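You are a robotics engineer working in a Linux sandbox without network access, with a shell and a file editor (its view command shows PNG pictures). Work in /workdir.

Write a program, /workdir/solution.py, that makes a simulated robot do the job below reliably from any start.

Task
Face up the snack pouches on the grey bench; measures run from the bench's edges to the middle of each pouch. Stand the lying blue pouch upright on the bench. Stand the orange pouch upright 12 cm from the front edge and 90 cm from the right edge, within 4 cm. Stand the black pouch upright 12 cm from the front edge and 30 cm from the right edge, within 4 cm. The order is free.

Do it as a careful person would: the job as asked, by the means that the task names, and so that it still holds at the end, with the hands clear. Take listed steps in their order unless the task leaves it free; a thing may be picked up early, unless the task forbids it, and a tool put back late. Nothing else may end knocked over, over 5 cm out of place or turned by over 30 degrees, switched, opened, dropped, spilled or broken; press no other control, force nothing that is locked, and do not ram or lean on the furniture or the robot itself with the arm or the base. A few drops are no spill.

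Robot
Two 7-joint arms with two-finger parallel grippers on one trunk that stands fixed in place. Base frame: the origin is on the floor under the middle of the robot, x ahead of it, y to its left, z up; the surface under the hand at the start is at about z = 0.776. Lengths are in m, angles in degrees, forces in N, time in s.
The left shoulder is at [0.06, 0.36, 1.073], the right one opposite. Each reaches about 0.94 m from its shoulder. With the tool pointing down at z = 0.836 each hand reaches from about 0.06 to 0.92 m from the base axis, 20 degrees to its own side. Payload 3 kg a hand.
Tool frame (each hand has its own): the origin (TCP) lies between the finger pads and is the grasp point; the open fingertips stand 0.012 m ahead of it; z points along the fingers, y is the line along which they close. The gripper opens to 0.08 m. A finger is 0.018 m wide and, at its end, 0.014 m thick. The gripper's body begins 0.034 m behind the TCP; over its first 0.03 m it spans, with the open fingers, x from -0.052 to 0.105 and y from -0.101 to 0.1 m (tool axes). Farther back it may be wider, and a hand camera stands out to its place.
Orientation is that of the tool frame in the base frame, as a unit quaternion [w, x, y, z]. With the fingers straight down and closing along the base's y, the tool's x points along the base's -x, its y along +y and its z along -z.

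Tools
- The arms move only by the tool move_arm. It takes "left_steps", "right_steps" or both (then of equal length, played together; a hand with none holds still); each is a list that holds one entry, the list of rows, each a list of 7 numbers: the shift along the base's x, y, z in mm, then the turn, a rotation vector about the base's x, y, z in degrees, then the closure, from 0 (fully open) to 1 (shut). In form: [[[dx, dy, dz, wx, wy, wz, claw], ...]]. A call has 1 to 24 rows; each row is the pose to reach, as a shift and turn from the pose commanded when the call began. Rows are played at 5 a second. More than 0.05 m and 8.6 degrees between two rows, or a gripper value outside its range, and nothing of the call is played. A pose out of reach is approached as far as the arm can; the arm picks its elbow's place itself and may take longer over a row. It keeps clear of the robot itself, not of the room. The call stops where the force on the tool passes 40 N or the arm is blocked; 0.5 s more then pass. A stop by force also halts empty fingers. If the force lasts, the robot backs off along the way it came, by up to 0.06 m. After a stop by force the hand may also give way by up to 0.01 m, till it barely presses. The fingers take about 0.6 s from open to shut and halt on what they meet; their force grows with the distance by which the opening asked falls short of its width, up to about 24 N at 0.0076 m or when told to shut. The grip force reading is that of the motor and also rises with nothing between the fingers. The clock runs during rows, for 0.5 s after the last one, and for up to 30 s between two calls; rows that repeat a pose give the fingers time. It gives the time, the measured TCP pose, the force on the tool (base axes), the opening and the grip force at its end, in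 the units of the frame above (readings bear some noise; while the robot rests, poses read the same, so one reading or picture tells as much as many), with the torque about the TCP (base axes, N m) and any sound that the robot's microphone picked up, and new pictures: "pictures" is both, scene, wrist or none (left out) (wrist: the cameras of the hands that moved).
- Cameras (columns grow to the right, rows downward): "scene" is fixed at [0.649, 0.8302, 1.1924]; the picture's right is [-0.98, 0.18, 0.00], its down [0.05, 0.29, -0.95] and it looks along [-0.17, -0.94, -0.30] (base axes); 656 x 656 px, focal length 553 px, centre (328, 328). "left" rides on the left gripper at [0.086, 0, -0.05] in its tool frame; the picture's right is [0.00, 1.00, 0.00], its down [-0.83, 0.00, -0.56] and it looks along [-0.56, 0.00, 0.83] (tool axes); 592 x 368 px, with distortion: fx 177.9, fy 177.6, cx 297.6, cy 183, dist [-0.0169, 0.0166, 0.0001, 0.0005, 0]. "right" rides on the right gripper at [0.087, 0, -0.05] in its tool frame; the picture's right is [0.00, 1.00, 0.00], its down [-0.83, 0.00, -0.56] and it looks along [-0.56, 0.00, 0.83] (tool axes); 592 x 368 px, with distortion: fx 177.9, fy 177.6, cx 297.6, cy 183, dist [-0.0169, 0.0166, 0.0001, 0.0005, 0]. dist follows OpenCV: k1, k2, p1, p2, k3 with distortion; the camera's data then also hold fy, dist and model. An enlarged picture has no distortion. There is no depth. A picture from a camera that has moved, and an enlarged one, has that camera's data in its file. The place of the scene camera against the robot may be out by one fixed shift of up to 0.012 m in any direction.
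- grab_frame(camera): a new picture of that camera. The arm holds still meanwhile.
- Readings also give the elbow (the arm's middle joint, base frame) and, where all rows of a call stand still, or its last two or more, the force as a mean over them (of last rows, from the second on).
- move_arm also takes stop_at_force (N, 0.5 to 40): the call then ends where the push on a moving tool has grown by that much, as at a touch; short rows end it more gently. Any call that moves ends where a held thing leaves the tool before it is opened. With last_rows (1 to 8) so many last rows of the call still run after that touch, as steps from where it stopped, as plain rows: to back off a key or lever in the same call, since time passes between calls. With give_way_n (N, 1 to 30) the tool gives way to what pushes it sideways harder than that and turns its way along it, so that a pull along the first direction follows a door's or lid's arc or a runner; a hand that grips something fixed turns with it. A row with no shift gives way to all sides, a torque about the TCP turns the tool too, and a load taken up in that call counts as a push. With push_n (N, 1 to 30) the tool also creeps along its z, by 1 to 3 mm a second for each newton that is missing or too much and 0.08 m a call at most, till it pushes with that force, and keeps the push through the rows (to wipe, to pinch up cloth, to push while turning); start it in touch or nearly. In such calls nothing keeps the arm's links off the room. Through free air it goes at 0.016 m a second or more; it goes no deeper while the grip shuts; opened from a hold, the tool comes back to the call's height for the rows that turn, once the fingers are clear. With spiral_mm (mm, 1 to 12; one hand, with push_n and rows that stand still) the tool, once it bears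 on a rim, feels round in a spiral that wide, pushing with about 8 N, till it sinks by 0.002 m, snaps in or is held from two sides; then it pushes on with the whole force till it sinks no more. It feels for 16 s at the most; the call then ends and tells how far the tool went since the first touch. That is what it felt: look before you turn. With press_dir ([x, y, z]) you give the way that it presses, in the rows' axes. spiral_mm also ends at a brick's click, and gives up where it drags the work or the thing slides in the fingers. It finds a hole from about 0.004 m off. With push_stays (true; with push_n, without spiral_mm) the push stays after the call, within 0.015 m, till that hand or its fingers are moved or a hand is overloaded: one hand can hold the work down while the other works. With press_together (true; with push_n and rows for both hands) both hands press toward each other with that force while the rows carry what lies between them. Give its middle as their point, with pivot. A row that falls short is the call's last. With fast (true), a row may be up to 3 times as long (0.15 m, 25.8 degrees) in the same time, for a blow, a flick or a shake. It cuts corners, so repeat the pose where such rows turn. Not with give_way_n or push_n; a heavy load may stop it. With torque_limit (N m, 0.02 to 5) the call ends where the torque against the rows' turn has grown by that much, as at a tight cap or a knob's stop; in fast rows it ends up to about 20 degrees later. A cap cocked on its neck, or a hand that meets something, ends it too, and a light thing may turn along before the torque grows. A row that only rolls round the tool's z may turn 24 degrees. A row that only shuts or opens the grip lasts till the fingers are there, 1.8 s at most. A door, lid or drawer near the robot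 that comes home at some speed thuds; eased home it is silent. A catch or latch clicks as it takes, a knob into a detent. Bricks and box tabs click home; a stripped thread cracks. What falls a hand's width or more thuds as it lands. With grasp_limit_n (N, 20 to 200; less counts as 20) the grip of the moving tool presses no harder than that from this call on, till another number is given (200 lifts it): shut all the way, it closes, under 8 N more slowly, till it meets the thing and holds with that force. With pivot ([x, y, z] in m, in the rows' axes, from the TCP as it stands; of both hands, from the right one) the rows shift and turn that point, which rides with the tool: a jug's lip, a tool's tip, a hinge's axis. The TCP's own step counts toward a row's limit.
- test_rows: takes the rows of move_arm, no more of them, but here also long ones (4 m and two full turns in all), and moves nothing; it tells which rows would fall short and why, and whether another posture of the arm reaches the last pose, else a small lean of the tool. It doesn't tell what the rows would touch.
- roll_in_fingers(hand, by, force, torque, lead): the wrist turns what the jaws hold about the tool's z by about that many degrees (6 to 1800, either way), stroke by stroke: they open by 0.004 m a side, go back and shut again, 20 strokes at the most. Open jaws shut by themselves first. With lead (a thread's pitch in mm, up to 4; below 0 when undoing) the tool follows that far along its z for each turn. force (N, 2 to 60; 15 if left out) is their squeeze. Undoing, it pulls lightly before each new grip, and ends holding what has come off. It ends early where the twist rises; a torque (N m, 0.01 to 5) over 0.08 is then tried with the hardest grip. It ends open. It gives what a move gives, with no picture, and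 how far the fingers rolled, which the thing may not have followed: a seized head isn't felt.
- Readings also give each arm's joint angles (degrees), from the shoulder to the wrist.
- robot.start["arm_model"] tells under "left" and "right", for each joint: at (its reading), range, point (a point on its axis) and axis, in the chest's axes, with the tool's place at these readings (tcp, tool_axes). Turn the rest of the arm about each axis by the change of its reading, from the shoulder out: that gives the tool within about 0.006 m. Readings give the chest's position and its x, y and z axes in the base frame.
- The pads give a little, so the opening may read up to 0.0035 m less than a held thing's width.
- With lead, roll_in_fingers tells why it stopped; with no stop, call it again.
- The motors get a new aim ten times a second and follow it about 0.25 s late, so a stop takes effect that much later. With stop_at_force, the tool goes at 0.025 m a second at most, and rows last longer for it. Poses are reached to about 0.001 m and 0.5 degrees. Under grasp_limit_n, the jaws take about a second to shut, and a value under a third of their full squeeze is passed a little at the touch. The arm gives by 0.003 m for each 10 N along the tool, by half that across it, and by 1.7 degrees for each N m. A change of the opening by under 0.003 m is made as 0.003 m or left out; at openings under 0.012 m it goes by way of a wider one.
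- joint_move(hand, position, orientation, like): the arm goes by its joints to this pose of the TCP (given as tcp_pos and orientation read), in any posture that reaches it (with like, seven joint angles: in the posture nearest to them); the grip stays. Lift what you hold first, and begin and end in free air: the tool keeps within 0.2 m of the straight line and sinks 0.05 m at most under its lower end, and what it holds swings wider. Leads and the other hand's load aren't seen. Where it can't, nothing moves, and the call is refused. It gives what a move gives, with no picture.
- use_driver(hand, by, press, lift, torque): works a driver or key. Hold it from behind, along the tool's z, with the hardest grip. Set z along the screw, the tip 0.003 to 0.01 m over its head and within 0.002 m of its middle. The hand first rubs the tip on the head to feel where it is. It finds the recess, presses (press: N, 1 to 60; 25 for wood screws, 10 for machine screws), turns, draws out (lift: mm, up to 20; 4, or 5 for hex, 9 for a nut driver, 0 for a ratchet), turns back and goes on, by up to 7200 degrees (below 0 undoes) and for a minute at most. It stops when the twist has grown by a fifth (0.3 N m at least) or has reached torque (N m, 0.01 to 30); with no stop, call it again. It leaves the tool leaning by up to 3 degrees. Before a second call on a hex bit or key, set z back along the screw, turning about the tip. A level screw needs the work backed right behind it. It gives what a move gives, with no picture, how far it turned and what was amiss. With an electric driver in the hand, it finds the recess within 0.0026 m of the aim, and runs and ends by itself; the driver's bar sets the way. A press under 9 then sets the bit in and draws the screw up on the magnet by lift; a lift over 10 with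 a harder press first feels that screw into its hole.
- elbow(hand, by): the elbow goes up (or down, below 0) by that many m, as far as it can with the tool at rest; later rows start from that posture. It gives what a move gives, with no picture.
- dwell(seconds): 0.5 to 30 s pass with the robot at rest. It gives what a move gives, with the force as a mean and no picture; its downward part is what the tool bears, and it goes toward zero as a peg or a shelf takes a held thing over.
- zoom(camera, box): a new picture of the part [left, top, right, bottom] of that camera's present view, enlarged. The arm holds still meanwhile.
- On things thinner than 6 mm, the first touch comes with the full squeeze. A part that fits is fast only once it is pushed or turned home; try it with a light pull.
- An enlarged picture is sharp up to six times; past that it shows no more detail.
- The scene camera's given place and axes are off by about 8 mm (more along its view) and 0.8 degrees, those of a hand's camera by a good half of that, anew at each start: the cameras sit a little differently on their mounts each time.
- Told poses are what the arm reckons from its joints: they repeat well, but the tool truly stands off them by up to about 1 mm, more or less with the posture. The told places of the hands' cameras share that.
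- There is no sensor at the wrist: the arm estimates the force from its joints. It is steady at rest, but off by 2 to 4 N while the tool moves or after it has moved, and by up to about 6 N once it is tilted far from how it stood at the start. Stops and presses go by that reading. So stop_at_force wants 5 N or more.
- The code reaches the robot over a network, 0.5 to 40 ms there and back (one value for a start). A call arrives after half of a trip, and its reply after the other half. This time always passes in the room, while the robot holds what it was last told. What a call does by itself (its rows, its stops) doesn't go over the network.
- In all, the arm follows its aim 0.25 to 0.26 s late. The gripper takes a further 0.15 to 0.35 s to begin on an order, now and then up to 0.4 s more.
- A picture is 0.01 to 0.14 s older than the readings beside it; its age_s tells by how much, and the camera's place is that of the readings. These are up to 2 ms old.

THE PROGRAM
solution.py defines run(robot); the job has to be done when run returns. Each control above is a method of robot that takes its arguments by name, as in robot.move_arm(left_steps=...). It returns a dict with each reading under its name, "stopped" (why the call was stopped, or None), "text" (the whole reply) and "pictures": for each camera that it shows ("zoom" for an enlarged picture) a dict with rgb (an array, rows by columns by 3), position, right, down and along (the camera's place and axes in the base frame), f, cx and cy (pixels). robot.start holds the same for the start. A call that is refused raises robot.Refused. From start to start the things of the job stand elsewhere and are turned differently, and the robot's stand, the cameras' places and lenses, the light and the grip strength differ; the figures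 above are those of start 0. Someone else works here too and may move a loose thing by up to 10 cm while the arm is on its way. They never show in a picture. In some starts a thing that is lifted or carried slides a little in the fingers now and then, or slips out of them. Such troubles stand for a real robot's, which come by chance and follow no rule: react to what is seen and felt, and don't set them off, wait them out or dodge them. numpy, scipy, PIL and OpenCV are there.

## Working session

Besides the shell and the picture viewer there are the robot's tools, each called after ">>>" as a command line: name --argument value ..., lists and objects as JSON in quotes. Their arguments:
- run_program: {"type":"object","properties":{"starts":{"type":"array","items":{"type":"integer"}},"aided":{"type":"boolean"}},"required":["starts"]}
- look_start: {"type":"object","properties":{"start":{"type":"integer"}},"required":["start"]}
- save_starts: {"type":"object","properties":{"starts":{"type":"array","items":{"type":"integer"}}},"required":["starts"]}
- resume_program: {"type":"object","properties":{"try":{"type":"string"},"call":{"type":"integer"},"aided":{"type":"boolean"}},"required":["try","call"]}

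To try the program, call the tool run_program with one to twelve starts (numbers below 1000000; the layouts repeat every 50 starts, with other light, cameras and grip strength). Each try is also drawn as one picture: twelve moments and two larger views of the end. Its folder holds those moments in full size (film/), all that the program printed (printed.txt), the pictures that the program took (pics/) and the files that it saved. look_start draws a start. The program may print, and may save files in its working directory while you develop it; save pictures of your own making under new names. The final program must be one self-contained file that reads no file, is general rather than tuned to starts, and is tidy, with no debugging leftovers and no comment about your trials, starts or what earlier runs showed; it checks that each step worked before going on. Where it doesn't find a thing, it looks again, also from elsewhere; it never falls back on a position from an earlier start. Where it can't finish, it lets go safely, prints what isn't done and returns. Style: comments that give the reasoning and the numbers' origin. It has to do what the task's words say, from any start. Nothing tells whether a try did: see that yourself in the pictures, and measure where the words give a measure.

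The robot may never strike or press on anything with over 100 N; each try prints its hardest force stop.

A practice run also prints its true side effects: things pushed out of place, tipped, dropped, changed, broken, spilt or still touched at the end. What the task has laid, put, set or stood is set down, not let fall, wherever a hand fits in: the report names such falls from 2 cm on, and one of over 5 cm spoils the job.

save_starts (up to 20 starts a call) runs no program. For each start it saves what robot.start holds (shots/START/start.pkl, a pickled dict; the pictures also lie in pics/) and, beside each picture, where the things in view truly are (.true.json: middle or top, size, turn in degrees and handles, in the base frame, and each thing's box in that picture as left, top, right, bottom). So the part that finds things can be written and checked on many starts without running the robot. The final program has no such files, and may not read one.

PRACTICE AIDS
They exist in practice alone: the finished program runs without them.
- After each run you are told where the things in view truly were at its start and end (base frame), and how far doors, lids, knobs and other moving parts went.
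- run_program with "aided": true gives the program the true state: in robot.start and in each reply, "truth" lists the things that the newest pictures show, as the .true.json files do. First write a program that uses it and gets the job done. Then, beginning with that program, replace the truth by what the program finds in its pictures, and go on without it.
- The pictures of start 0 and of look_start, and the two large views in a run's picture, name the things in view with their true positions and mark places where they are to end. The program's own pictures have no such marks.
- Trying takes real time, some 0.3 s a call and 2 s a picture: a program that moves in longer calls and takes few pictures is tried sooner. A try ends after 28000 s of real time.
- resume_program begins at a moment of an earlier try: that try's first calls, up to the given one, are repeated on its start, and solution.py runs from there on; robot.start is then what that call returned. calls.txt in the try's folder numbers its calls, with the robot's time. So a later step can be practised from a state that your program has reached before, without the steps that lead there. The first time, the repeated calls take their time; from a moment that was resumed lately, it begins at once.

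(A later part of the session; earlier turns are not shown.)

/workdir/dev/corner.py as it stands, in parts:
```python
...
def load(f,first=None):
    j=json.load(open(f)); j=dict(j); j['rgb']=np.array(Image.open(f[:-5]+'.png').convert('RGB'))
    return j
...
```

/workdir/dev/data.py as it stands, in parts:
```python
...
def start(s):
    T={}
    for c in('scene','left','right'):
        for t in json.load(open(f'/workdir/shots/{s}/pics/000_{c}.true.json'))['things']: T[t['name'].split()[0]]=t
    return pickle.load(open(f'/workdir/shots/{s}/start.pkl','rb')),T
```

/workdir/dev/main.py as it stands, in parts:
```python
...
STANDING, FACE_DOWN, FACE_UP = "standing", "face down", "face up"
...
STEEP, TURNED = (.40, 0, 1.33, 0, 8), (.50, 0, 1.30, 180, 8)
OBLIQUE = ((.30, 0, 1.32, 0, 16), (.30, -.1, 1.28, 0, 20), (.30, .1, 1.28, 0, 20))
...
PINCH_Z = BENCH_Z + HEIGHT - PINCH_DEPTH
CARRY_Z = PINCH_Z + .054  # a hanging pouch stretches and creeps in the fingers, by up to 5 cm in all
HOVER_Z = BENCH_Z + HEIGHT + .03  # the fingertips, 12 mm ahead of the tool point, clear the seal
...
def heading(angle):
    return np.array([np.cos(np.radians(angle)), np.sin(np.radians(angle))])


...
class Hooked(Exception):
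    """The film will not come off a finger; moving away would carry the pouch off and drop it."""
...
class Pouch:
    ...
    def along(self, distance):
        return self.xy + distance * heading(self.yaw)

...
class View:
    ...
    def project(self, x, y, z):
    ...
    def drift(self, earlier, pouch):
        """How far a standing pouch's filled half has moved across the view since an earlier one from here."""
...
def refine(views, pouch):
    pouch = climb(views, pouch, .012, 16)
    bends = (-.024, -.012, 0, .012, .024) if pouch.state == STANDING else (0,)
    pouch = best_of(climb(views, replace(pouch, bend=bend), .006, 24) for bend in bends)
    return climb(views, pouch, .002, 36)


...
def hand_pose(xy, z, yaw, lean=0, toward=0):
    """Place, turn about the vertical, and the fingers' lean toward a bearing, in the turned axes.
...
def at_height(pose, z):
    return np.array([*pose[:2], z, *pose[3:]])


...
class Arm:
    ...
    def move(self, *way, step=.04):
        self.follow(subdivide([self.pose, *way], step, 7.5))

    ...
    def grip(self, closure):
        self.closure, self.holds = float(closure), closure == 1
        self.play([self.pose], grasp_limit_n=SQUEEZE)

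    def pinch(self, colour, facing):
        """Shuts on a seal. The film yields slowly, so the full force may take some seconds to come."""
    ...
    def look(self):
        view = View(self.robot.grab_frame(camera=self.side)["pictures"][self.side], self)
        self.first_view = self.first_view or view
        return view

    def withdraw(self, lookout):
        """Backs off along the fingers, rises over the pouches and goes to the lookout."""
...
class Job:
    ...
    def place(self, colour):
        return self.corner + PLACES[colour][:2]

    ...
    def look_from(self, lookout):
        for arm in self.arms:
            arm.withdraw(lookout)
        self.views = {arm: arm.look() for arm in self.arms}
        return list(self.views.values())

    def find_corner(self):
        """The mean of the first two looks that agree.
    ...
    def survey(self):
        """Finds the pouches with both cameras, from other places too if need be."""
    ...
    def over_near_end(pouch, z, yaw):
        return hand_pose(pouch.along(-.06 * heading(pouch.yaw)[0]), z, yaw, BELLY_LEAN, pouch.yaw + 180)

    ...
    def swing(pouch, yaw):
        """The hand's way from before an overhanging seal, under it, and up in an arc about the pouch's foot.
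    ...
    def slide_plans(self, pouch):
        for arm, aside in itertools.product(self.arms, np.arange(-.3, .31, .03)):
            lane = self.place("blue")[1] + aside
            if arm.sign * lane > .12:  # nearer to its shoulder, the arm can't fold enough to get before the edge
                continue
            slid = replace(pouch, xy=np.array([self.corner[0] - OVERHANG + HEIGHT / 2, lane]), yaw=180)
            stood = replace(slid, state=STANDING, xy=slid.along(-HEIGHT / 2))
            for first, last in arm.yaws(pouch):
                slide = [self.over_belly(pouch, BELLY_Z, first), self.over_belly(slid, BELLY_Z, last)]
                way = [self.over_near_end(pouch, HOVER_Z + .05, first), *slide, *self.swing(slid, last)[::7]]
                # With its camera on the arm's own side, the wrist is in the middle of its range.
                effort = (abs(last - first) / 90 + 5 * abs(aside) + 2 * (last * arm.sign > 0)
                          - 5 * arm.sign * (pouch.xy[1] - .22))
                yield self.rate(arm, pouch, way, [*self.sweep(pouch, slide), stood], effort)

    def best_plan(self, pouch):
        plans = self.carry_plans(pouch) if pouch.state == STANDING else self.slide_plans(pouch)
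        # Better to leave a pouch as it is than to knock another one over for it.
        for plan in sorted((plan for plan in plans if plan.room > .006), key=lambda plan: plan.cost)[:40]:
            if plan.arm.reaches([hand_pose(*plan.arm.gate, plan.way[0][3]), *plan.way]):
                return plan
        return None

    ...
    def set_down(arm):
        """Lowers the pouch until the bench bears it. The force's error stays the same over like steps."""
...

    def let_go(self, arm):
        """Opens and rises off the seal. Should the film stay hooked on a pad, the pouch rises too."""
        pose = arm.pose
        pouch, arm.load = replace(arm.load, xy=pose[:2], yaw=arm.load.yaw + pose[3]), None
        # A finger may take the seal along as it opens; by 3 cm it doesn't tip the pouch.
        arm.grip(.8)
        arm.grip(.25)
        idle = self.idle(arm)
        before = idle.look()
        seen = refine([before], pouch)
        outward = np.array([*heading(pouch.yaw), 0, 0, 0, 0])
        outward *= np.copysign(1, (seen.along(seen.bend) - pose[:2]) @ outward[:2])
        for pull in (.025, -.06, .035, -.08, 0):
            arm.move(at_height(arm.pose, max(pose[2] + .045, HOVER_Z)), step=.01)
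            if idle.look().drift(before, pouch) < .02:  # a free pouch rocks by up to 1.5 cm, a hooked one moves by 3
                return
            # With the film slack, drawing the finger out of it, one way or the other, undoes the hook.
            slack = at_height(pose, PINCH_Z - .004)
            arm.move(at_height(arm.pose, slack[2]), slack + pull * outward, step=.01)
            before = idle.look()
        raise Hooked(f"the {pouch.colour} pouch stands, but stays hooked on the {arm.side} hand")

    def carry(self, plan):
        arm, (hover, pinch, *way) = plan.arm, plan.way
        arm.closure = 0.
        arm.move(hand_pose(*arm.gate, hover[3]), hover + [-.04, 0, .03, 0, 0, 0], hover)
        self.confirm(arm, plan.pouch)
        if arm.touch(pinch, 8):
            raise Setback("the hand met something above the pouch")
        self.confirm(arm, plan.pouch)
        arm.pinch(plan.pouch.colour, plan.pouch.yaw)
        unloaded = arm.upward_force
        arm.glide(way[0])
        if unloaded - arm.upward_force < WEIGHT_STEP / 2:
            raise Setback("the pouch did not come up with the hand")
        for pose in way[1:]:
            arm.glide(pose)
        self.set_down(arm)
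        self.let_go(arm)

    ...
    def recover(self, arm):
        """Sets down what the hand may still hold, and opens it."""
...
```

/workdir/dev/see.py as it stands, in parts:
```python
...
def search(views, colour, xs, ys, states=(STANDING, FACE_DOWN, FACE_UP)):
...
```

```bash
cd /workdir; python3 - <<'E'
import re,glob,collections
C=collections.defaultdict(list)
for d in sorted(glob.glob('runs/02[58]_*')):
    L=open(d+'/events.txt').read().split('\n'); col=None; on=False
    for l in L:
        if m:=re.search(r"next_plan \('\w+', '(\w+)'",l): col=m.group(1)
        if '> let_go' in l: on=True
        if on and '< drift' in l: C[col].append(int(float(l.split()[-1])*1000)); on=False
        if '> survey' in l: on=False
for k,v in C.items(): print(k,sorted(v))
E
python3 - <<'E'
p='/workdir/dev/main.py'; s=open(p).read()
a=s.index("    def let_go(self, arm):"); b=s.index("    def carry(self, plan):")
s=s[:a]+'''    def rises_free(self, arm, pouch, z):
        """Rises off the seal while the idle hand watches; should the film be hooked on a pad, the pouch rises too."""
        idle = self.idle(arm)
        before = idle.look()
        arm.move(at_height(arm.pose, z), step=.01)
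        arm.closure = .25
        return idle.look().drift(before, pouch) < .015  # a free pouch rocks by less, a hooked one moves by 2 to 4 cm

    def let_go(self, arm):
        pose = arm.pose
        pouch, arm.load = replace(arm.load, xy=pose[:2], yaw=arm.load.yaw + pose[3]), None
        clear = max(pose[2] + .05, HOVER_Z)
        # Opening wide mostly sheds the film; a finger that takes the seal along by 3 cm doesn't tip
        # the pouch. Narrowed again, a finger that is still hooked lifts it straight, without a swing.
        for closure in (.8, .25, .75):
            arm.grip(closure)
        if self.rises_free(arm, pouch, clear):
            return
        # With the film slack, drawing the finger out of it, one way or the other, undoes the hook.
        slack = at_height(pose, PINCH_Z - .004)
        arm.move(slack, step=.01)
        seen = refine([self.idle(arm).look()], pouch)
        outward = np.array([*heading(pouch.yaw), 0, 0, 0, 0])
        outward *= np.copysign(1, (seen.along(seen.bend) - pose[:2]) @ outward[:2])
        for pull in (.025, -.06, .035, -.08):
            arm.move(slack + pull * outward, step=.01)
            if self.rises_free(arm, pouch, clear):
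                return
            arm.move(at_height(arm.pose, slack[2]), step=.01)
        raise Hooked(f"the {pouch.colour} pouch stands, but stays hooked on the {arm.side} hand")

'''+s[b:]
open(p,'w').write(s)
E
grep -n "def recover" -A14 /workdir/dev/main.py; grep -E "black|drift|let_go" /workdir/runs/024_start14/events.txt | tail -22 | cut -c1-140
```

```text
orange [0, 0, 0, 0, 0, 0, 0, 0, 0, 0, 0, 0, 0, 0, 0, 0, 0, 0, 0, 0, 0, 0, 0, 0, 0, 9]
blue [0, 0, 0, 0, 0, 0, 0, 0, 0, 0, 0, 0, 4, 4, 4, 4, 4, 4, 4, 6, 9, 13, 32]
black [0, 0, 0, 0, 0, 0, 0, 0, 0, 0, 0, 0, 0, 0, 0, 0, 0, 0, 0, 0, 0, 0, 0, 0, 0, 4, 50]
751:    def recover(self, arm):
752-        """Sets down what the hand may still hold, and opens it."""
753-        try:
754-            if arm.holds:
755-                self.set_down(arm)
756-            if arm.load:
757-                self.let_go(arm)
758-        except Setback as setback:
759-            print(f"While letting go: {setback}")
760-        arm.load = None
761-        arm.grip(min(arm.closure, .25))
762-
763-    def work(self):
764-        self.corner = self.find_corner()
765-        if self.corner is None:
 306.5 find black face up [0.629, 0.063] 80 b 0 fit 0.42 sc 0.048
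 324.1 < next_plan ('right', 'black', np.float64(0.049), np.float64(0.47), [0.622, 0.023, 0.852, -10.027, -8.0, 0.0], [0.66, -0.022, 1.082, 
 332.7 find black face up [0.634, 0.067] 80 b 0 fit 0.77 sc 0.646
 336.5 find black face up [0.634, 0.064] 80 b 0 fit 0.69 sc 0.814
 342.7 find black face up [0.502, 0.029] 147 b 0 fit 0.56 sc 0.277
 347.2 find black face up [0.503, 0.03] 146 b 0 fit 0.68 sc 0.806
 351.6 find black face up [0.477, -0.014] 176 b 0 fit 0.73 sc 0.587
 373.4 > let_go
 378.5 > drift
 378.5 < drift 0.032
 384.1 > drift
 384.1 < drift 0.0
 390.7 find black standing [0.694, -0.032] 1 b 0.024 fit 0.75 sc 0.116
 409.1 < next_plan ('right', 'black', np.float64(0.202), np.float64(-0.63), [0.708, -0.032, 1.028, -88.568, 0.0, -0.0], [0.517, -0.292, 1.08
 417.7 > drift
 417.7 < drift 0.0
 421.2 > drift
 421.2 < drift 0.0
 445.3 > let_go
 449.5 > drift
 449.5 < drift 0.0
 455.5 find black standing [0.516, -0.287] 179 b 0.024 fit 0.64 sc 0.072
```

```bash
cd /workdir; python3 - <<'E'
p='/workdir/dev/main.py'; s=open(p).read()
def sub(a,b):
    global s
    assert s.count(a)==1,(s.count(a),a)
    s=s.replace(a,b)
sub("""                way = [self.over_near_end(pouch, HOVER_Z + .05, first), *slide, *self.swing(slid, last)[::7]]
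""","""                swing = self.swing(slid, last)
                way = [self.over_near_end(pouch, HOVER_Z + .05, first), *slide, *swing[::7],
                       at_height(swing[-1], HOVER_Z + .03)]
""")
open(p,'w').write(s)
E
cat > dev/x_hook.py <<'E'


def run(robot):
    job = Job(robot)
    arm = min(job.arms, key=lambda a: a.position[2]); arm.closure = 1.
    idle = job.idle(arm); pose = arm.pose
    pouch = Pouch('black', STANDING, pose[:2], 180)
    before = idle.look()
    for dz in (.03, .04, .05):
        arm.move(at_height(pose, pose[2] + dz), step=.01)
        r = robot.grab_frame(camera=idle.side)
        t = min((x for x in r['truth'] if 'pouch' in x['name']), key=lambda x: np.hypot(*(np.array(x['centre'][:2]) - pose[:2])))
        print(dz, t['centre'], round(idle.look().drift(before, pouch), 3))
E
cat dev/main.py dev/x_hook.py > solution.py
```

```text
(no output)
```

>>> resume_program --try "022_start25" --call 97 --aided true

```text
start 25: the program ran to its end; ended at 164 s after 10 calls; force stops 0; side effects: aloo fallen is still touched; picture: runs/035_start25/film.png
truly, at the start (base frame, m): aloo sev pouch middle [0.599, 0.03, 0.814], turned -90.0 degrees; filling bench top [0.8, 0.31, 0.776], turned -90.0 degrees; ratlami sev pouch middle [0.681, 0.208, 0.917], turned -11.0 degrees; pudina mix pouch middle [0.778, -0.276, 0.917], turned -38.0 degrees; lid middle [0.725, 0.515, 0.835], turned -88.0 degrees; vanilla round pack middle [0.52, 0.6, 0.798], turned -90.0 degrees; food box middle [0.725, 0.515, 0.806], turned -88.0 degrees
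truly, at the end (base frame, m): aloo sev pouch middle [0.661, 0.035, 0.957]; filling bench top [0.8, 0.31, 0.776], turned -90.0 degrees; ratlami sev pouch middle [0.516, 0.374, 0.917]; pudina mix pouch middle [0.778, -0.276, 0.917], turned -38.0 degrees
0.03 [0.661, 0.032, 0.936] 0.016
0.04 [0.66, 0.028, 0.947] 0.025
0.05 [0.661, 0.035, 0.957] 0.036
```

>>> resume_program --try "028_start108" --call 118 --aided true

```text
start 108: the program ran to its end; ended at 201 s after 10 calls; force stops 0; side effects: pudina is still touched; picture: runs/036_start108/film.png
truly, at the start (base frame, m): aloo sev pouch middle [0.549, 0.03, 0.814], turned -90.0 degrees; filling bench top [0.75, 0.31, 0.776], turned -90.0 degrees; ratlami sev pouch middle [0.725, 0.265, 0.917], turned 172.0 degrees; pudina mix pouch middle [0.708, -0.386, 0.917], turned 161.0 degrees; lid middle [0.675, 0.515, 0.835], turned -88.0 degrees; food box middle [0.675, 0.515, 0.806], turned -88.0 degrees; vanilla round pack middle [0.47, 0.6, 0.798], turned -90.0 degrees
truly, at the end (base frame, m): aloo sev pouch middle [0.597, 0.056, 0.916]; filling bench top [0.75, 0.31, 0.776], turned -90.0 degrees; ratlami sev pouch middle [0.469, 0.372, 0.917]; pudina mix pouch middle [0.466, -0.239, 0.955]
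0.03 [0.467, -0.241, 0.937] 0.018
0.04 [0.467, -0.245, 0.949] 0.029
0.05 [0.466, -0.24, 0.954] 0.036
```

```bash
cd /workdir; cat > dev/x_let.py <<'E'


def run(robot):
    job = Job(robot)
    arm = min(job.arms, key=lambda a: a.position[2]); arm.closure = 1.
    pose = arm.pose
    near = min((x for x in robot.grab_frame(camera=job.idle(arm).side)['truth'] if 'pouch' in x['name']), key=lambda x: np.hypot(*(np.array(x['centre'][:2]) - pose[:2])))
    arm.load = Pouch({'aloo': 'blue', 'pudi': 'black', 'ratl': 'orange'}[near['name'][:4]], STANDING, np.zeros(2), 180 - pose[3])
    real = Job.rises_free; n = [0]
    def rf(self, arm, pouch, z):
        r = real(self, arm, pouch, z); n[0] += 1
        t = [x for x in robot.grab_frame(camera=job.idle(arm).side)['truth'] if x['name'] == near['name']][0]
        print('rise', n[0], r, np.round((arm.pose[:3] - pose[:3]) * 1000), np.round((np.array(t['centre'][:2]) - pose[:2]) * 1000), t['centre'][2])
        return r and n[0] > FALSE_ALARMS
    Job.rises_free = rf
    job.let_go(arm)
    arm.withdraw(OBLIQUE[0]); print(arm.opening)
E
(cat dev/main.py dev/x_let.py; echo "FALSE_ALARMS = 2") > solution.py
```

```text
(no output)
```

>>> resume_program --try "028_start108" --call 118 --aided true

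```text
start 108: the program ran to its end; ended at 228 s after 28 calls; force stops 0; side effects: pudina tipped; pudina on the floor; pudina is still touched; pudina was dropped, not set down; pudina mix pouch was let fall 87 cm into its place; picture: runs/037_start108/film.png
truly, at the start (base frame, m): aloo sev pouch middle [0.549, 0.03, 0.814], turned -90.0 degrees; filling bench top [0.75, 0.31, 0.776], turned -90.0 degrees; ratlami sev pouch middle [0.725, 0.265, 0.917], turned 172.0 degrees; pudina mix pouch middle [0.708, -0.386, 0.917], turned 161.0 degrees; lid middle [0.675, 0.515, 0.835], turned -88.0 degrees; food box middle [0.675, 0.515, 0.806], turned -88.0 degrees; vanilla round pack middle [0.47, 0.6, 0.798], turned -90.0 degrees
truly, at the end (base frame, m): aloo sev pouch middle [0.597, 0.056, 0.916]; filling bench top [0.75, 0.31, 0.776], turned -90.0 degrees; ratlami sev pouch middle [0.469, 0.372, 0.917]; pudina mix pouch middle [0.242, -0.243, 0.037]
rise 1 True [ 0. -1. 50.] [-7.  1.] 0.917
rise 2 True [-25.   0.  50.] [-7.  1.] 0.917
rise 3 False [60. -1. 50.] [-9.  2.] 0.917
rise 4 True [-35.  -0.  51.] [-225.   -7.] 0.036
0.0603
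```

>>> resume_program --try "022_start25" --call 97 --aided true

```text
start 25: the program ran to its end; ended at 193 s after 28 calls; force stops 0; side effects: none; picture: runs/038_start25/film.png
truly, at the start (base frame, m): aloo sev pouch middle [0.599, 0.03, 0.814], turned -90.0 degrees; filling bench top [0.8, 0.31, 0.776], turned -90.0 degrees; ratlami sev pouch middle [0.681, 0.208, 0.917], turned -11.0 degrees; pudina mix pouch middle [0.778, -0.276, 0.917], turned -38.0 degrees; lid middle [0.725, 0.515, 0.835], turned -88.0 degrees; vanilla round pack middle [0.52, 0.6, 0.798], turned -90.0 degrees; food box middle [0.725, 0.515, 0.806], turned -88.0 degrees
truly, at the end (base frame, m): aloo sev pouch middle [0.467, 0.05, 0.799]; filling bench top [0.8, 0.31, 0.776], turned -90.0 degrees; ratlami sev pouch middle [0.516, 0.374, 0.917]; pudina mix pouch middle [0.778, -0.276, 0.917], turned -38.0 degrees
rise 1 True [-0.  0. 50.] [-9. -1.] 0.916
rise 2 False [-25.  -0.  50.] [-8. -1.] 0.915
rise 3 False [60.  0. 50.] [-192.   16.] 0.799
rise 4 True [-35.   0.  50.] [-192.   16.] 0.799
0.0605
```

```bash
cd /workdir; python3 - <<'E'
p='/workdir/dev/main.py'; s=open(p).read()
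a=s.index("    def rises_free(self"); b=s.index("    def carry(self, plan):")
s=s[:a]+'''    def follows(self, arm, pouch, pose):
        """Moves the hand while the idle one watches; tells whether the pouch moved too."""
        idle = self.idle(arm)
        before = idle.look()
        arm.move(pose, step=.01)
        return idle.look().drift(before, pouch) > .013  # a free pouch rocks by less, a hooked one moves by 2 to 4 cm

    def let_go(self, arm):
        """Opens and rises off the seal, making sure that the film has not stayed hooked on a pad."""
        pose = arm.pose
        pouch, arm.load = replace(arm.load, xy=pose[:2], yaw=arm.load.yaw + pose[3]), None
        clear, slack = at_height(pose, max(pose[2] + .05, HOVER_Z)), at_height(pose, PINCH_Z - .004)
        across, along = (np.array([*heading(pouch.yaw + turn), 0, 0, 0, 0]) for turn in (0, 90))
        # Opening wide mostly sheds the film; a finger that takes the seal along by 3 cm doesn't tip the pouch.
        arm.grip(.8)
        arm.grip(.25)
        for pull in (.015, .022, .03, 0):
            # With the jaws narrow, a hooked finger lifts the pouch straight, so that it can't swing and topple.
            arm.grip(.75)
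            # It may drop off the hook on the way up, so only a second move tells that it still hangs there.
            hooked = self.follows(arm, pouch, clear) and self.follows(arm, pouch, clear + .03 * along)
            arm.closure = .25
            if not hooked:
                return
            # With the film slack, drawing the finger out of it undoes the hook. It may be either finger,
            # and no pull is so long that the other one, 4 cm from the middle, would push the pouch.
            arm.move(clear, slack, step=.01)
            arm.grip(0)
            arm.move(slack + pull * across, slack - pull * across, slack, step=.01)
        raise Hooked(f"the {pouch.colour} pouch stands, but stays hooked on the {arm.side} hand")

'''+s[b:]
open(p,'w').write(s)
E
cat > dev/x_cycle.py <<'E'


SQUEEZE = 200
def run(robot):
    job = Job(robot)
    job.look_from(STEEP); job.look_from(OBLIQUE[0])
    def truth(arm, key):
        T = robot.grab_frame(camera=job.idle(arm).side)['truth']
        return next((x for x in T if x['name'][:4] == key), None)
    job.corner = job.find_corner(); job.survey()
    plan = job.best_plan(job.pouches['black']); job.carry(plan)
    arm = plan.arm; goal = job.place('black')
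    real = Job.follows; notes = []
    def follows(self, arm, pouch, pose):
        r = real(self, arm, pouch, pose)
        if r or notes:
            t = truth(arm, 'pudi'); notes.append(f"{'F' if r else 'free'} {np.round((np.array(t['centre'][:2]) - pouch.xy) * 1000).astype(int).tolist()} {t['centre'][2]}")
        return r
    Job.follows = follows
    yaw = plan.way[-1][3]
    for k in range(9):
        t = truth(arm, 'pudi')
        if t['centre'][2] < .9: print('TOPPLED', t['centre']); return
        xy = np.array(t['centre'][:2]); notes.clear()
        try:
            arm.closure = 0.
            arm.move(at_height(arm.pose, HOVER_Z + .01), hand_pose(xy, HOVER_Z + .01, yaw), hand_pose(xy, PINCH_Z, yaw), step=.02)
            arm.pinch('black', 180)
            arm.move(hand_pose(xy, CARRY_Z, yaw), hand_pose(goal + (.03, 0), CARRY_Z, yaw + 25), hand_pose(goal + (.03, 0), CARRY_Z, yaw), step=.012)
            w = arm.opening
            job.set_down(arm); job.let_go(arm)
        except Setback as e:
            notes.append(str(e)[:30]); job.recover(arm)
        except Hooked as e:
            print('HOOKED', notes); return
        if notes: print(k, w, notes)
    print('end', truth(arm, 'pudi')['centre'])
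E
cat dev/main.py dev/x_cycle.py > solution.py
```

```text
(no output)
```

>>> run_program --starts '[108,74,76,78,100,21,25,20,1,28,102,75]' --aided true

```text
start 108: the program ran to its end; ended at 125 s after 104 calls; force stops 0; side effects: none; picture: runs/039_start108/film.png
truly, at the start (base frame, m): aloo sev pouch middle [0.549, 0.03, 0.814], turned -90.0 degrees; filling bench top [0.75, 0.31, 0.776], turned -90.0 degrees; ratlami sev pouch middle [0.725, 0.265, 0.917], turned 172.0 degrees; pudina mix pouch middle [0.708, -0.386, 0.917], turned 161.0 degrees; lid middle [0.675, 0.515, 0.835], turned -88.0 degrees; food box middle [0.675, 0.515, 0.806], turned -88.0 degrees; vanilla round pack middle [0.47, 0.6, 0.798], turned -90.0 degrees
truly, at the end (base frame, m): aloo sev pouch middle [0.549, 0.03, 0.814], turned -90.0 degrees; ratlami sev pouch middle [0.725, 0.265, 0.917], turned 172.0 degrees; pudina mix pouch middle [0.504, -0.246, 0.917]
HOOKED ['F [-12, 7] 0.942', 'F [-20, -20] 0.945', 'F [-12, -12] 0.949', 'F [-20, -31] 0.945', 'F [-18, -3] 0.937', 'F [-14, -32] 0.939', 'F [-14, -9] 0.951', 'F [13, -7] 0.917']

start 74: the program ran to its end; ended at 134 s after 109 calls; force stops 0; side effects: pudina is still touched; picture: runs/039_start74/film.png
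truly, at the start (base frame, m): aloo sev pouch middle [0.549, -0.02, 0.814], turned -90.0 degrees; filling bench top [0.75, 0.26, 0.776], turned -90.0 degrees; ratlami sev pouch middle [0.704, 0.23, 0.917], turned -163.0 degrees; pudina mix pouch middle [0.731, -0.317, 0.917], turned 69.0 degrees; lid middle [0.675, 0.465, 0.835], turned -88.0 degrees; food box middle [0.675, 0.465, 0.806], turned -88.0 degrees; vanilla round pack middle [0.47, 0.55, 0.798], turned -90.0 degrees
truly, at the end (base frame, m): aloo sev pouch middle [0.549, -0.02, 0.814], turned -90.0 degrees; filling bench top [0.75, 0.26, 0.776], turned -90.0 degrees; ratlami sev pouch middle [0.704, 0.23, 0.917], turned -163.0 degrees; pudina mix pouch middle [0.471, -0.286, 0.913]
HOOKED ['F [-15, -2] 0.939', 'F [-14, -27] 0.939', 'F [-13, -2] 0.941', 'F [-14, -29] 0.942', 'F [-14, -1] 0.941', 'F [-16, -26] 0.942', 'F [-14, -2] 0.94', 'F [-16, -27] 0.941']

start 76: the program crashed; ended at 107 s after 81 calls; force stops 0; side effects: pudina is still touched; picture: runs/039_start76/film.png
truly, at the start (base frame, m): aloo sev pouch middle [0.549, 0.08, 0.814], turned -90.0 degrees; filling bench top [0.75, 0.36, 0.776], turned -90.0 degrees; ratlami sev pouch middle [0.654, 0.352, 0.917], turned 48.0 degrees; pudina mix pouch middle [0.713, -0.27, 0.917], turned -137.0 degrees; lid middle [0.675, 0.565, 0.835], turned -88.0 degrees; vanilla round pack middle [0.47, 0.65, 0.798], turned -90.0 degrees; food box middle [0.675, 0.565, 0.806], turned -88.0 degrees
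truly, at the end (base frame, m): aloo sev pouch middle [0.549, 0.08, 0.814], turned -90.0 degrees; ratlami sev pouch middle [0.654, 0.352, 0.917], turned 48.0 degrees; pudina mix pouch middle [0.41, -0.189, 0.913]
Traceback (most recent call last):
  File "solution.py", line 816, in run
    plan = job.best_plan(job.pouches['black']); job.carry(plan)
                                                ~~~~~~~~~^^^^^^
  File "solution.py", line 688, in carry
    self.let_go(arm)
    ~~~~~~~~~~~^^^^^
  File "solution.py", line 670, in let_go
    raise Hooked(f"the {pouch.colour} pouch stands, but stays hooked on the {arm.side} hand")
<run_path>.Hooked: the black pouch stands, but stays hooked on the right hand

start 78: the program ran to its end; ended at 240 s after 221 calls; force stops 0; side effects: pudina is still touched; picture: runs/039_start78/film.png
truly, at the start (base frame, m): aloo sev pouch middle [0.599, 0.03, 0.814], turned -90.0 degrees; filling bench top [0.8, 0.31, 0.776], turned -90.0 degrees; ratlami sev pouch middle [0.749, 0.236, 0.917], turned -30.0 degrees; pudina mix pouch middle [0.771, -0.419, 0.917], turned -87.0 degrees; lid middle [0.725, 0.515, 0.835], turned -88.0 degrees; food box middle [0.725, 0.515, 0.806], turned -88.0 degrees; vanilla round pack middle [0.52, 0.6, 0.798], turned -90.0 degrees
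truly, at the end (base frame, m): aloo sev pouch middle [0.599, 0.03, 0.814], turned -90.0 degrees; filling bench top [0.8, 0.31, 0.776], turned -90.0 degrees; ratlami sev pouch middle [0.749, 0.236, 0.917], turned -30.0 degrees; pudina mix pouch middle [0.502, -0.24, 0.913]
0 0.0008 ['F [-9, 8] 0.952', 'F [-8, -20] 0.956', 'F [-9, 1] 0.917', 'free [-5, 1] 0.917']
1 0.0003 ['F [-14, 11] 0.951', 'F [-11, -14] 0.952', 'F [-42, 14] 0.917', 'free [-47, 12] 0.917']
HOOKED ['F [-17, -13] 0.951', 'F [-14, -41] 0.954', 'F [-14, -4] 0.948', 'F [-21, -38] 0.951', 'F [-11, -9] 0.95', 'F [-18, -35] 0.952', 'F [-13, -7] 0.951', 'F [-18, -34] 0.952']

start 100: the program ran to its end; ended at 127 s after 107 calls; force stops 0; side effects: pudina is still touched; picture: runs/039_start100/film.png
truly, at the start (base frame, m): aloo sev pouch middle [0.599, -0.02, 0.814], turned -90.0 degrees; filling bench top [0.8, 0.26, 0.776], turned -90.0 degrees; ratlami sev pouch middle [0.755, 0.176, 0.917], turned -165.0 degrees; pudina mix pouch middle [0.758, -0.374, 0.917], turned 61.0 degrees
truly, at the end (base frame, m): aloo sev pouch middle [0.599, -0.02, 0.814], turned -90.0 degrees; filling bench top [0.8, 0.26, 0.776], turned -90.0 degrees; ratlami sev pouch middle [0.755, 0.176, 0.917], turned -165.0 degrees; pudina mix pouch middle [0.521, -0.291, 0.913]
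HOOKED ['F [-13, -14] 0.944', 'F [-9, -41] 0.947', 'F [-9, 3] 0.943', 'F [-16, -29] 0.944', 'F [-10, 0] 0.943', 'F [-15, -28] 0.944', 'F [-4, -4] 0.952', 'F [-7, -28] 0.954']

start 21: the program ran to its end; ended at 276 s after 257 calls; force stops 0; side effects: none; picture: runs/039_start21/film.png
truly, at the start (base frame, m): aloo sev pouch middle [0.649, 0.08, 0.814], turned -90.0 degrees; ratlami sev pouch middle [0.768, 0.306, 0.917], turned 20.0 degrees; pudina mix pouch middle [0.815, -0.365, 0.917], turned -46.0 degrees; lid middle [0.775, 0.565, 0.835], turned -88.0 degrees; food box middle [0.775, 0.565, 0.806], turned -88.0 degrees
truly, at the end (base frame, m): aloo sev pouch middle [0.649, 0.08, 0.814], turned -90.0 degrees; ratlami sev pouch middle [0.768, 0.306, 0.917], turned 20.0 degrees; pudina mix pouch middle [0.595, -0.186, 0.917]
2 0.0006 ['F [-18, 2] 0.94', 'F [-17, -32] 0.941', 'free [-23, -7] 0.916']
6 0.0016 ['F [-25, 2] 0.94', 'F [-13, -27] 0.941', 'F [-21, 13] 0.951', 'F [-23, -28] 0.947', 'F [0, -1] 0.939', 'F [36, 38] 0.916', 'free [29, 37] 0.917']
end [0.595, -0.186, 0.917]

start 25: the program ran to its end; ended at 337 s after 312 calls; force stops 0; side effects: none; picture: runs/039_start25/film.png
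truly, at the start (base frame, m): aloo sev pouch middle [0.599, 0.03, 0.814], turned -90.0 degrees; filling bench top [0.8, 0.31, 0.776], turned -90.0 degrees; ratlami sev pouch middle [0.681, 0.208, 0.917], turned -11.0 degrees; pudina mix pouch middle [0.778, -0.276, 0.917], turned -38.0 degrees; lid middle [0.725, 0.515, 0.835], turned -88.0 degrees; vanilla round pack middle [0.52, 0.6, 0.798], turned -90.0 degrees; food box middle [0.725, 0.515, 0.806], turned -88.0 degrees
truly, at the end (base frame, m): aloo sev pouch middle [0.599, 0.03, 0.814], turned -90.0 degrees; filling bench top [0.8, 0.31, 0.776], turned -90.0 degrees; ratlami sev pouch middle [0.681, 0.208, 0.917], turned -11.0 degrees; pudina mix pouch middle [0.645, -0.223, 0.916]
0 0.0016 ['stopped in row 1 (right hand):', 'free [-4, -3] 0.916']
1 0.0012 ['F [-11, 0] 0.955', 'F [-7, -29] 0.956', 'F [-19, 5] 0.939', 'F [-10, -25] 0.94', 'free [-19, 0] 0.917']
3 0.0 ['F [-9, -9] 0.945', 'F [-13, -36] 0.944', 'free [-51, 3] 0.917']
4 0.0004 ['F [-6, 9] 0.938', 'F [-21, -28] 0.939', 'F [-16, 11] 0.945', 'F [-17, -14] 0.947', 'free [-37, -19] 0.917']
5 0.0016 ['F [-27, -26] 0.917', 'free [-25, -26] 0.917']
6 0.0016 ['F [-6, -3] 0.937', 'F [-32, -51] 0.917', 'F [21, -11] 0.958', 'F [6, -58] 0.959', 'free [92, 11] 0.917']
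7 0.0016 ['stopped in row 4 (right hand):', 'free [2, 5] 0.914']
end [0.645, -0.223, 0.916]

start 20: the program ran to its end; ended at 161 s after 142 calls; force stops 0; side effects: pudina is still touched; picture: runs/039_start20/film.png
truly, at the start (base frame, m): aloo sev pouch middle [0.549, 0.03, 0.814], turned -90.0 degrees; filling bench top [0.75, 0.31, 0.776], turned -90.0 degrees; ratlami sev pouch middle [0.678, 0.197, 0.917], turned 171.0 degrees; pudina mix pouch middle [0.744, -0.378, 0.917], turned -110.0 degrees; lid middle [0.675, 0.515, 0.835], turned -88.0 degrees; food box middle [0.675, 0.515, 0.806], turned -88.0 degrees
truly, at the end (base frame, m): aloo sev pouch middle [0.549, 0.03, 0.814], turned -90.0 degrees; filling bench top [0.75, 0.31, 0.776], turned -90.0 degrees; ratlami sev pouch middle [0.678, 0.197, 0.917], turned 171.0 degrees; pudina mix pouch middle [0.471, -0.238, 0.915]
0 0.0015 ['F [-9, 9] 0.95', 'F [-22, 22] 0.917', 'free [-21, 24] 0.917']
HOOKED ['F [-15, 1] 0.953', 'F [-20, -29] 0.953', 'F [-11, 0] 0.945', 'F [-10, -26] 0.949', 'F [-17, 3] 0.946', 'F [-13, -25] 0.95', 'F [-13, 5] 0.955', 'F [-11, -22] 0.957']

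start 1: the program ran to its end; ended at 174 s after 148 calls; force stops 0; side effects: pudina is still touched; picture: runs/039_start1/film.png
truly, at the start (base frame, m): aloo sev pouch middle [0.649, 0.03, 0.814], turned -90.0 degrees; filling bench top [0.85, 0.31, 0.776], turned -90.0 degrees; ratlami sev pouch middle [0.754, 0.221, 0.917], turned -19.0 degrees; pudina mix pouch middle [0.815, -0.436, 0.917], turned -47.0 degrees
truly, at the end (base frame, m): aloo sev pouch middle [0.649, 0.03, 0.814], turned -90.0 degrees; filling bench top [0.85, 0.31, 0.776], turned -90.0 degrees; ratlami sev pouch middle [0.754, 0.221, 0.917], turned -19.0 degrees; pudina mix pouch middle [0.559, -0.231, 0.914]
HOOKED ['F [-10, -1] 0.941', 'F [-15, -26] 0.944', 'F [-16, -3] 0.946', 'F [-16, -32] 0.949', 'F [-11, 4] 0.954', 'F [-15, -26] 0.956', 'F [-13, -1] 0.954', 'F [-17, -27] 0.955']

start 28: the program ran to its end; ended at 195 s after 169 calls; force stops 0; side effects: pudina is still touched; picture: runs/039_start28/film.png
truly, at the start (base frame, m): aloo sev pouch middle [0.599, 0.03, 0.814], turned -90.0 degrees; filling bench top [0.8, 0.31, 0.776], turned -90.0 degrees; ratlami sev pouch middle [0.749, 0.236, 0.917], turned -30.0 degrees; pudina mix pouch middle [0.771, -0.419, 0.917], turned -87.0 degrees; lid middle [0.725, 0.515, 0.835], turned -88.0 degrees
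truly, at the end (base frame, m): aloo sev pouch middle [0.599, 0.03, 0.814], turned -90.0 degrees; filling bench top [0.8, 0.31, 0.776], turned -90.0 degrees; ratlami sev pouch middle [0.749, 0.236, 0.917], turned -30.0 degrees; pudina mix pouch middle [0.494, -0.231, 0.914]
HOOKED ['F [-22, 8] 0.948', 'F [-15, -23] 0.948', 'F [-14, 3] 0.95', 'F [-19, -24] 0.951', 'F [-14, 6] 0.95', 'F [-21, -23] 0.951', 'F [-18, 7] 0.95', 'F [-17, -22] 0.952']

start 102: the program ran to its end; ended at 211 s after 193 calls; force stops 0; side effects: pudina is still touched; picture: runs/039_start102/film.png
truly, at the start (base frame, m): aloo sev pouch middle [0.549, 0.08, 0.814], turned -90.0 degrees; filling bench top [0.75, 0.36, 0.776], turned -90.0 degrees; ratlami sev pouch middle [0.713, 0.31, 0.917], turned 178.0 degrees; pudina mix pouch middle [0.727, -0.144, 0.917], turned 19.0 degrees; lid middle [0.675, 0.565, 0.835], turned -88.0 degrees; food box middle [0.675, 0.565, 0.806], turned -88.0 degrees; vanilla round pack middle [0.47, 0.65, 0.798], turned -90.0 degrees
truly, at the end (base frame, m): aloo sev pouch middle [0.549, 0.08, 0.814], turned -90.0 degrees; filling bench top [0.75, 0.36, 0.776], turned -90.0 degrees; ratlami sev pouch middle [0.713, 0.31, 0.917], turned 178.0 degrees; pudina mix pouch middle [0.467, -0.183, 0.913]
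3 0.0012 ['F [-32, -15] 0.917', 'free [-32, -15] 0.917']
HOOKED ['F [-12, -4] 0.938', 'F [-14, -25] 0.941', 'F [-15, 1] 0.945', 'F [-13, -28] 0.946', 'F [-17, -8] 0.954', 'F [-17, -38] 0.957', 'F [-10, -2] 0.946', 'F [-14, -28] 0.948']

start 75: the program ran to its end; ended at 181 s after 161 calls; force stops 0; side effects: pudina is still touched; picture: runs/039_start75/film.png
truly, at the start (base frame, m): aloo sev pouch middle [0.599, 0.03, 0.814], turned -90.0 degrees; filling bench top [0.8, 0.31, 0.776], turned -90.0 degrees; ratlami sev pouch middle [0.681, 0.208, 0.917], turned -11.0 degrees; pudina mix pouch middle [0.778, -0.276, 0.917], turned -38.0 degrees; lid middle [0.725, 0.515, 0.835], turned -88.0 degrees; vanilla round pack middle [0.52, 0.6, 0.798], turned -90.0 degrees; food box middle [0.725, 0.515, 0.806], turned -88.0 degrees
truly, at the end (base frame, m): aloo sev pouch middle [0.599, 0.03, 0.814], turned -90.0 degrees; filling bench top [0.8, 0.31, 0.776], turned -90.0 degrees; ratlami sev pouch middle [0.681, 0.208, 0.917], turned -11.0 degrees; pudina mix pouch middle [0.496, -0.253, 0.913]
HOOKED ['F [-21, 7] 0.945', 'F [-15, -26] 0.945', 'F [-20, -10] 0.951', 'F [-25, -38] 0.953', 'F [-18, -10] 0.952', 'F [-18, -42] 0.954', 'F [-18, -13] 0.952', 'F [-21, -39] 0.953']
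```

```bash
cd /workdir; grep -n "" runs/039_start74/calls.txt | sed -n 52,84p | awk '{printf "%s %s %s | ",$1,$2,$4}'; cat > dev/x_zoom.py <<'E'


def run(robot):
    from PIL import Image
    ims = []
    r = robot.zoom(camera='right', box=[197, 170, 397, 330]); ims.append(r['pictures']['zoom']['rgb'])
    arm = Arm(robot, 'right'); left = Arm(robot, 'left')
    print(arm.pose, arm.opening)
    left.move(hand_pose((.47, .05), 1.16, -90, 0)); left.move(hand_pose((.47, -.03), 1.10, -90, 20, -90))
    v = left.look(); u, w = v.project(*np.array([arm.position]).T); u, w = int(u[0]), int(w[0]); print(u, w)
    r = robot.zoom(camera='left', box=[u - 50, w - 40, u + 50, w + 40]); ims.append(r['pictures']['zoom']['rgb'])
    Image.fromarray(np.hstack([cv2.resize(i, (700, 560))[::-1, ::-1] for i in ims])).save('hook.png')
E
cat dev/main.py dev/x_zoom.py > solution.py
```

```text
52:52 79.2 move_arm | 53:53 80.0 move_arm | 54:54 80.7 move_arm | 55:55 81.4 move_arm | 56:56 82.1 move_arm | 57:57 82.8 move_arm | 58:58 83.6 move_arm | 59:59 84.3 move_arm | 60:60 85.4 move_arm | 61:61 86.9 move_arm | 62:62 88.0 move_arm | 63:63 88.1 grab_frame | 64:64 90.1 move_arm | 65:65 90.1 grab_frame | 66:66 90.5 grab_frame | 67:67 90.5 grab_frame | 68:68 91.9 move_arm | 69:69 91.9 grab_frame | 70:70 92.3 grab_frame | 71:71 94.9 move_arm | 72:72 96.0 move_arm | 73:73 98.1 move_arm | 74:74 99.4 move_arm | 75:75 99.4 grab_frame | 76:76 101.6 move_arm | 77:77 101.6 grab_frame | 78:78 102.0 grab_frame | 79:79 102.0 grab_frame | 80:80 103.4 move_arm | 81:81 103.4 grab_frame | 82:82 103.8 grab_frame | 83:83 106.4 move_arm | 84:84 107.3 move_arm | 
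```

>>> resume_program --try "039_start74" --call 72 --aided true

```text
start 74: the program ran to its end; ended at 102 s after 5 calls; force stops 0; side effects: pudina is still touched; picture: runs/040_start74/film.png
truly, at the start (base frame, m): aloo sev pouch middle [0.549, -0.02, 0.814], turned -90.0 degrees; filling bench top [0.75, 0.26, 0.776], turned -90.0 degrees; ratlami sev pouch middle [0.704, 0.23, 0.917], turned -163.0 degrees; pudina mix pouch middle [0.731, -0.317, 0.917], turned 69.0 degrees; lid middle [0.675, 0.465, 0.835], turned -88.0 degrees; food box middle [0.675, 0.465, 0.806], turned -88.0 degrees; vanilla round pack middle [0.47, 0.55, 0.798], turned -90.0 degrees
truly, at the end (base frame, m): aloo sev pouch middle [0.549, -0.02, 0.814], turned -90.0 degrees; filling bench top [0.75, 0.26, 0.776], turned -90.0 degrees; ratlami sev pouch middle [0.704, 0.23, 0.917], turned -163.0 degrees; pudina mix pouch middle [0.475, -0.287, 0.914]
[  0.4983      -0.2855       1.0257     -90.          -0.6483183
   0.16207958] 0.0801
311 253
```

View /workdir/runs/040_start74/hook.png

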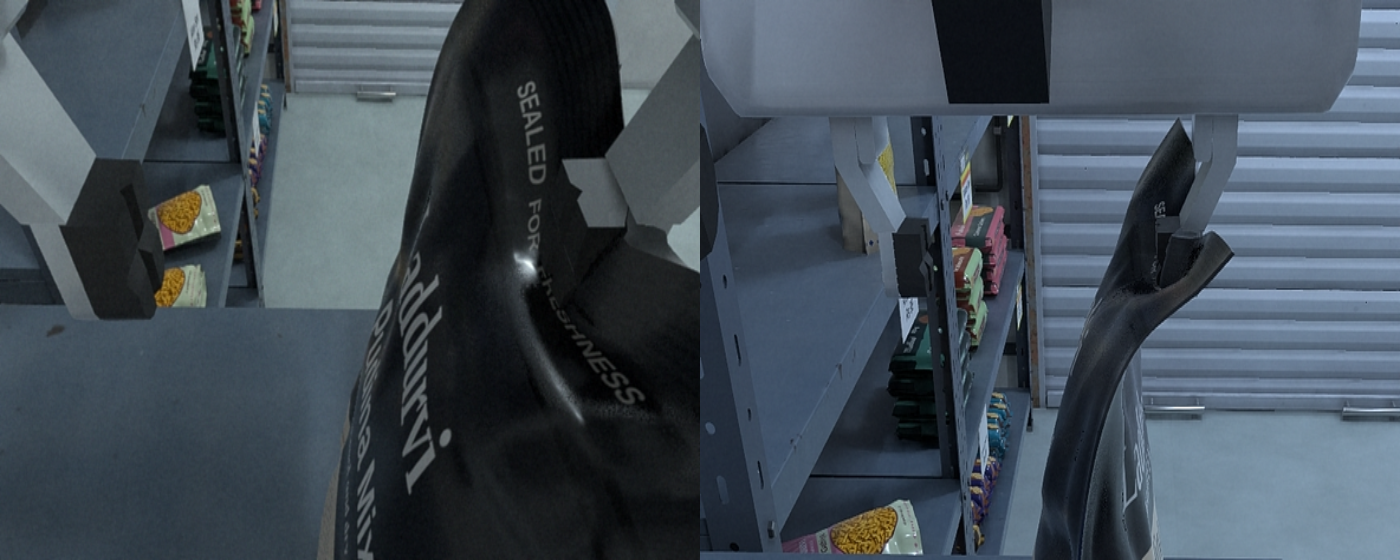

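```bash
cd /workdir; cat > dev/x_man.py <<'E'


def run(robot):
    side = min(('left', 'right'), key=lambda s: robot.start[s + '_tcp_pos'][2])
    arm = Arm(robot, side); arm.closure = float(np.clip(1 - arm.opening / .08, 0, 1))
    p0 = arm.pose; xy = p0[:2]; yaw = p0[3]; S = PINCH_Z - .004
    def tell(tag):
        r = robot.grab_frame(camera='left' if side == 'right' else 'right')
        t = min((x for x in r['truth'] if 'pouch' in x['name']), key=lambda x: np.hypot(*(np.array(x['centre'][:2]) - xy)))
        print(f"{tag}: {np.round((np.array(t['centre'][:2])-xy)*1000).astype(int).tolist()} z {t['centre'][2]} top {t.get('top_z', t.get('foot_top_z'))}", end=' | ')
        return t['centre'][2]
    def P(dx=0, dy=0, z=S, dyaw=0, lean=0, toward=0): return hand_pose(xy + (dx, dy), z, yaw + dyaw, lean, toward)
    def mv(*w): arm.move(*w, step=.01)
    def test():
        mv(P()); arm.grip(.75); mv(P(z=1.095)); z = tell('test')
        if z > .925:
            arm.closure = .25; mv(P())
        return z <= .925
    def wide():
        arm.grip(.25); mv(P(-.025), P(-.025, z=1.095)); z = tell('wide')
        if z > .925: mv(P(-.025))
        else: print('FREE'); raise SystemExit
    def twist(a): arm.grip(0); mv(P(dyaw=a)); tell('tw'); mv(P(dyaw=-a)); tell('tw')
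    def lean(a, toward, z=1.065):
        arm.grip(.25); mv(P(lean=a, toward=toward), P(z=z, lean=a, toward=toward)); tell('lean'); mv(P(lean=a, toward=toward))
    def dive(d): arm.grip(.25); mv(P(z=S - d)); tell('dive'); mv(P(-.02, z=S - d), P(.02, z=S - d), P(z=S - d))
    def drag(d): arm.grip(.25); mv(P(dy=d)); tell('drag'); mv(P(dy=-d)); tell('drag')
    def reshut(): arm.grip(1); arm.grip(.25)
    for m in MAN:
        print('\n' + m, end=' -> ')
        try: eval(m)
        except SystemExit: return
        except Setback as e: print('SB', str(e)[:40])
        if test(): print('FREE'); return
E
cat > dev/mn.sh <<'E'
cat dev/main.py dev/x_man.py > solution.py; echo "MAN = $1" >> solution.py
E
bash dev/mn.sh "['None','wide()','dive(.015)','drag(.04)','twist(45)','lean(35,180)','lean(35,0)','lean(35,90)','lean(35,-90)','reshut()']"
```

```text
(no output)
```

>>> resume_program --try "039_start74" --call 72 --aided true

```text
start 74: the program ran to its end; ended at 108 s after 8 calls; force stops 0; side effects: none; picture: runs/041_start74/film.png
truly, at the start (base frame, m): aloo sev pouch middle [0.549, -0.02, 0.814], turned -90.0 degrees; filling bench top [0.75, 0.26, 0.776], turned -90.0 degrees; ratlami sev pouch middle [0.704, 0.23, 0.917], turned -163.0 degrees; pudina mix pouch middle [0.731, -0.317, 0.917], turned 69.0 degrees; lid middle [0.675, 0.465, 0.835], turned -88.0 degrees; food box middle [0.675, 0.465, 0.806], turned -88.0 degrees; vanilla round pack middle [0.47, 0.55, 0.798], turned -90.0 degrees
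truly, at the end (base frame, m): aloo sev pouch middle [0.549, -0.02, 0.814], turned -90.0 degrees; filling bench top [0.75, 0.26, 0.776], turned -90.0 degrees; ratlami sev pouch middle [0.704, 0.23, 0.917], turned -163.0 degrees; pudina mix pouch middle [0.476, -0.275, 0.917]

None -> test: [-15, -3] z 0.947 top 1.098 | 
wide() -> wide: [-22, 10] z 0.917 top 1.058 | FREE
```

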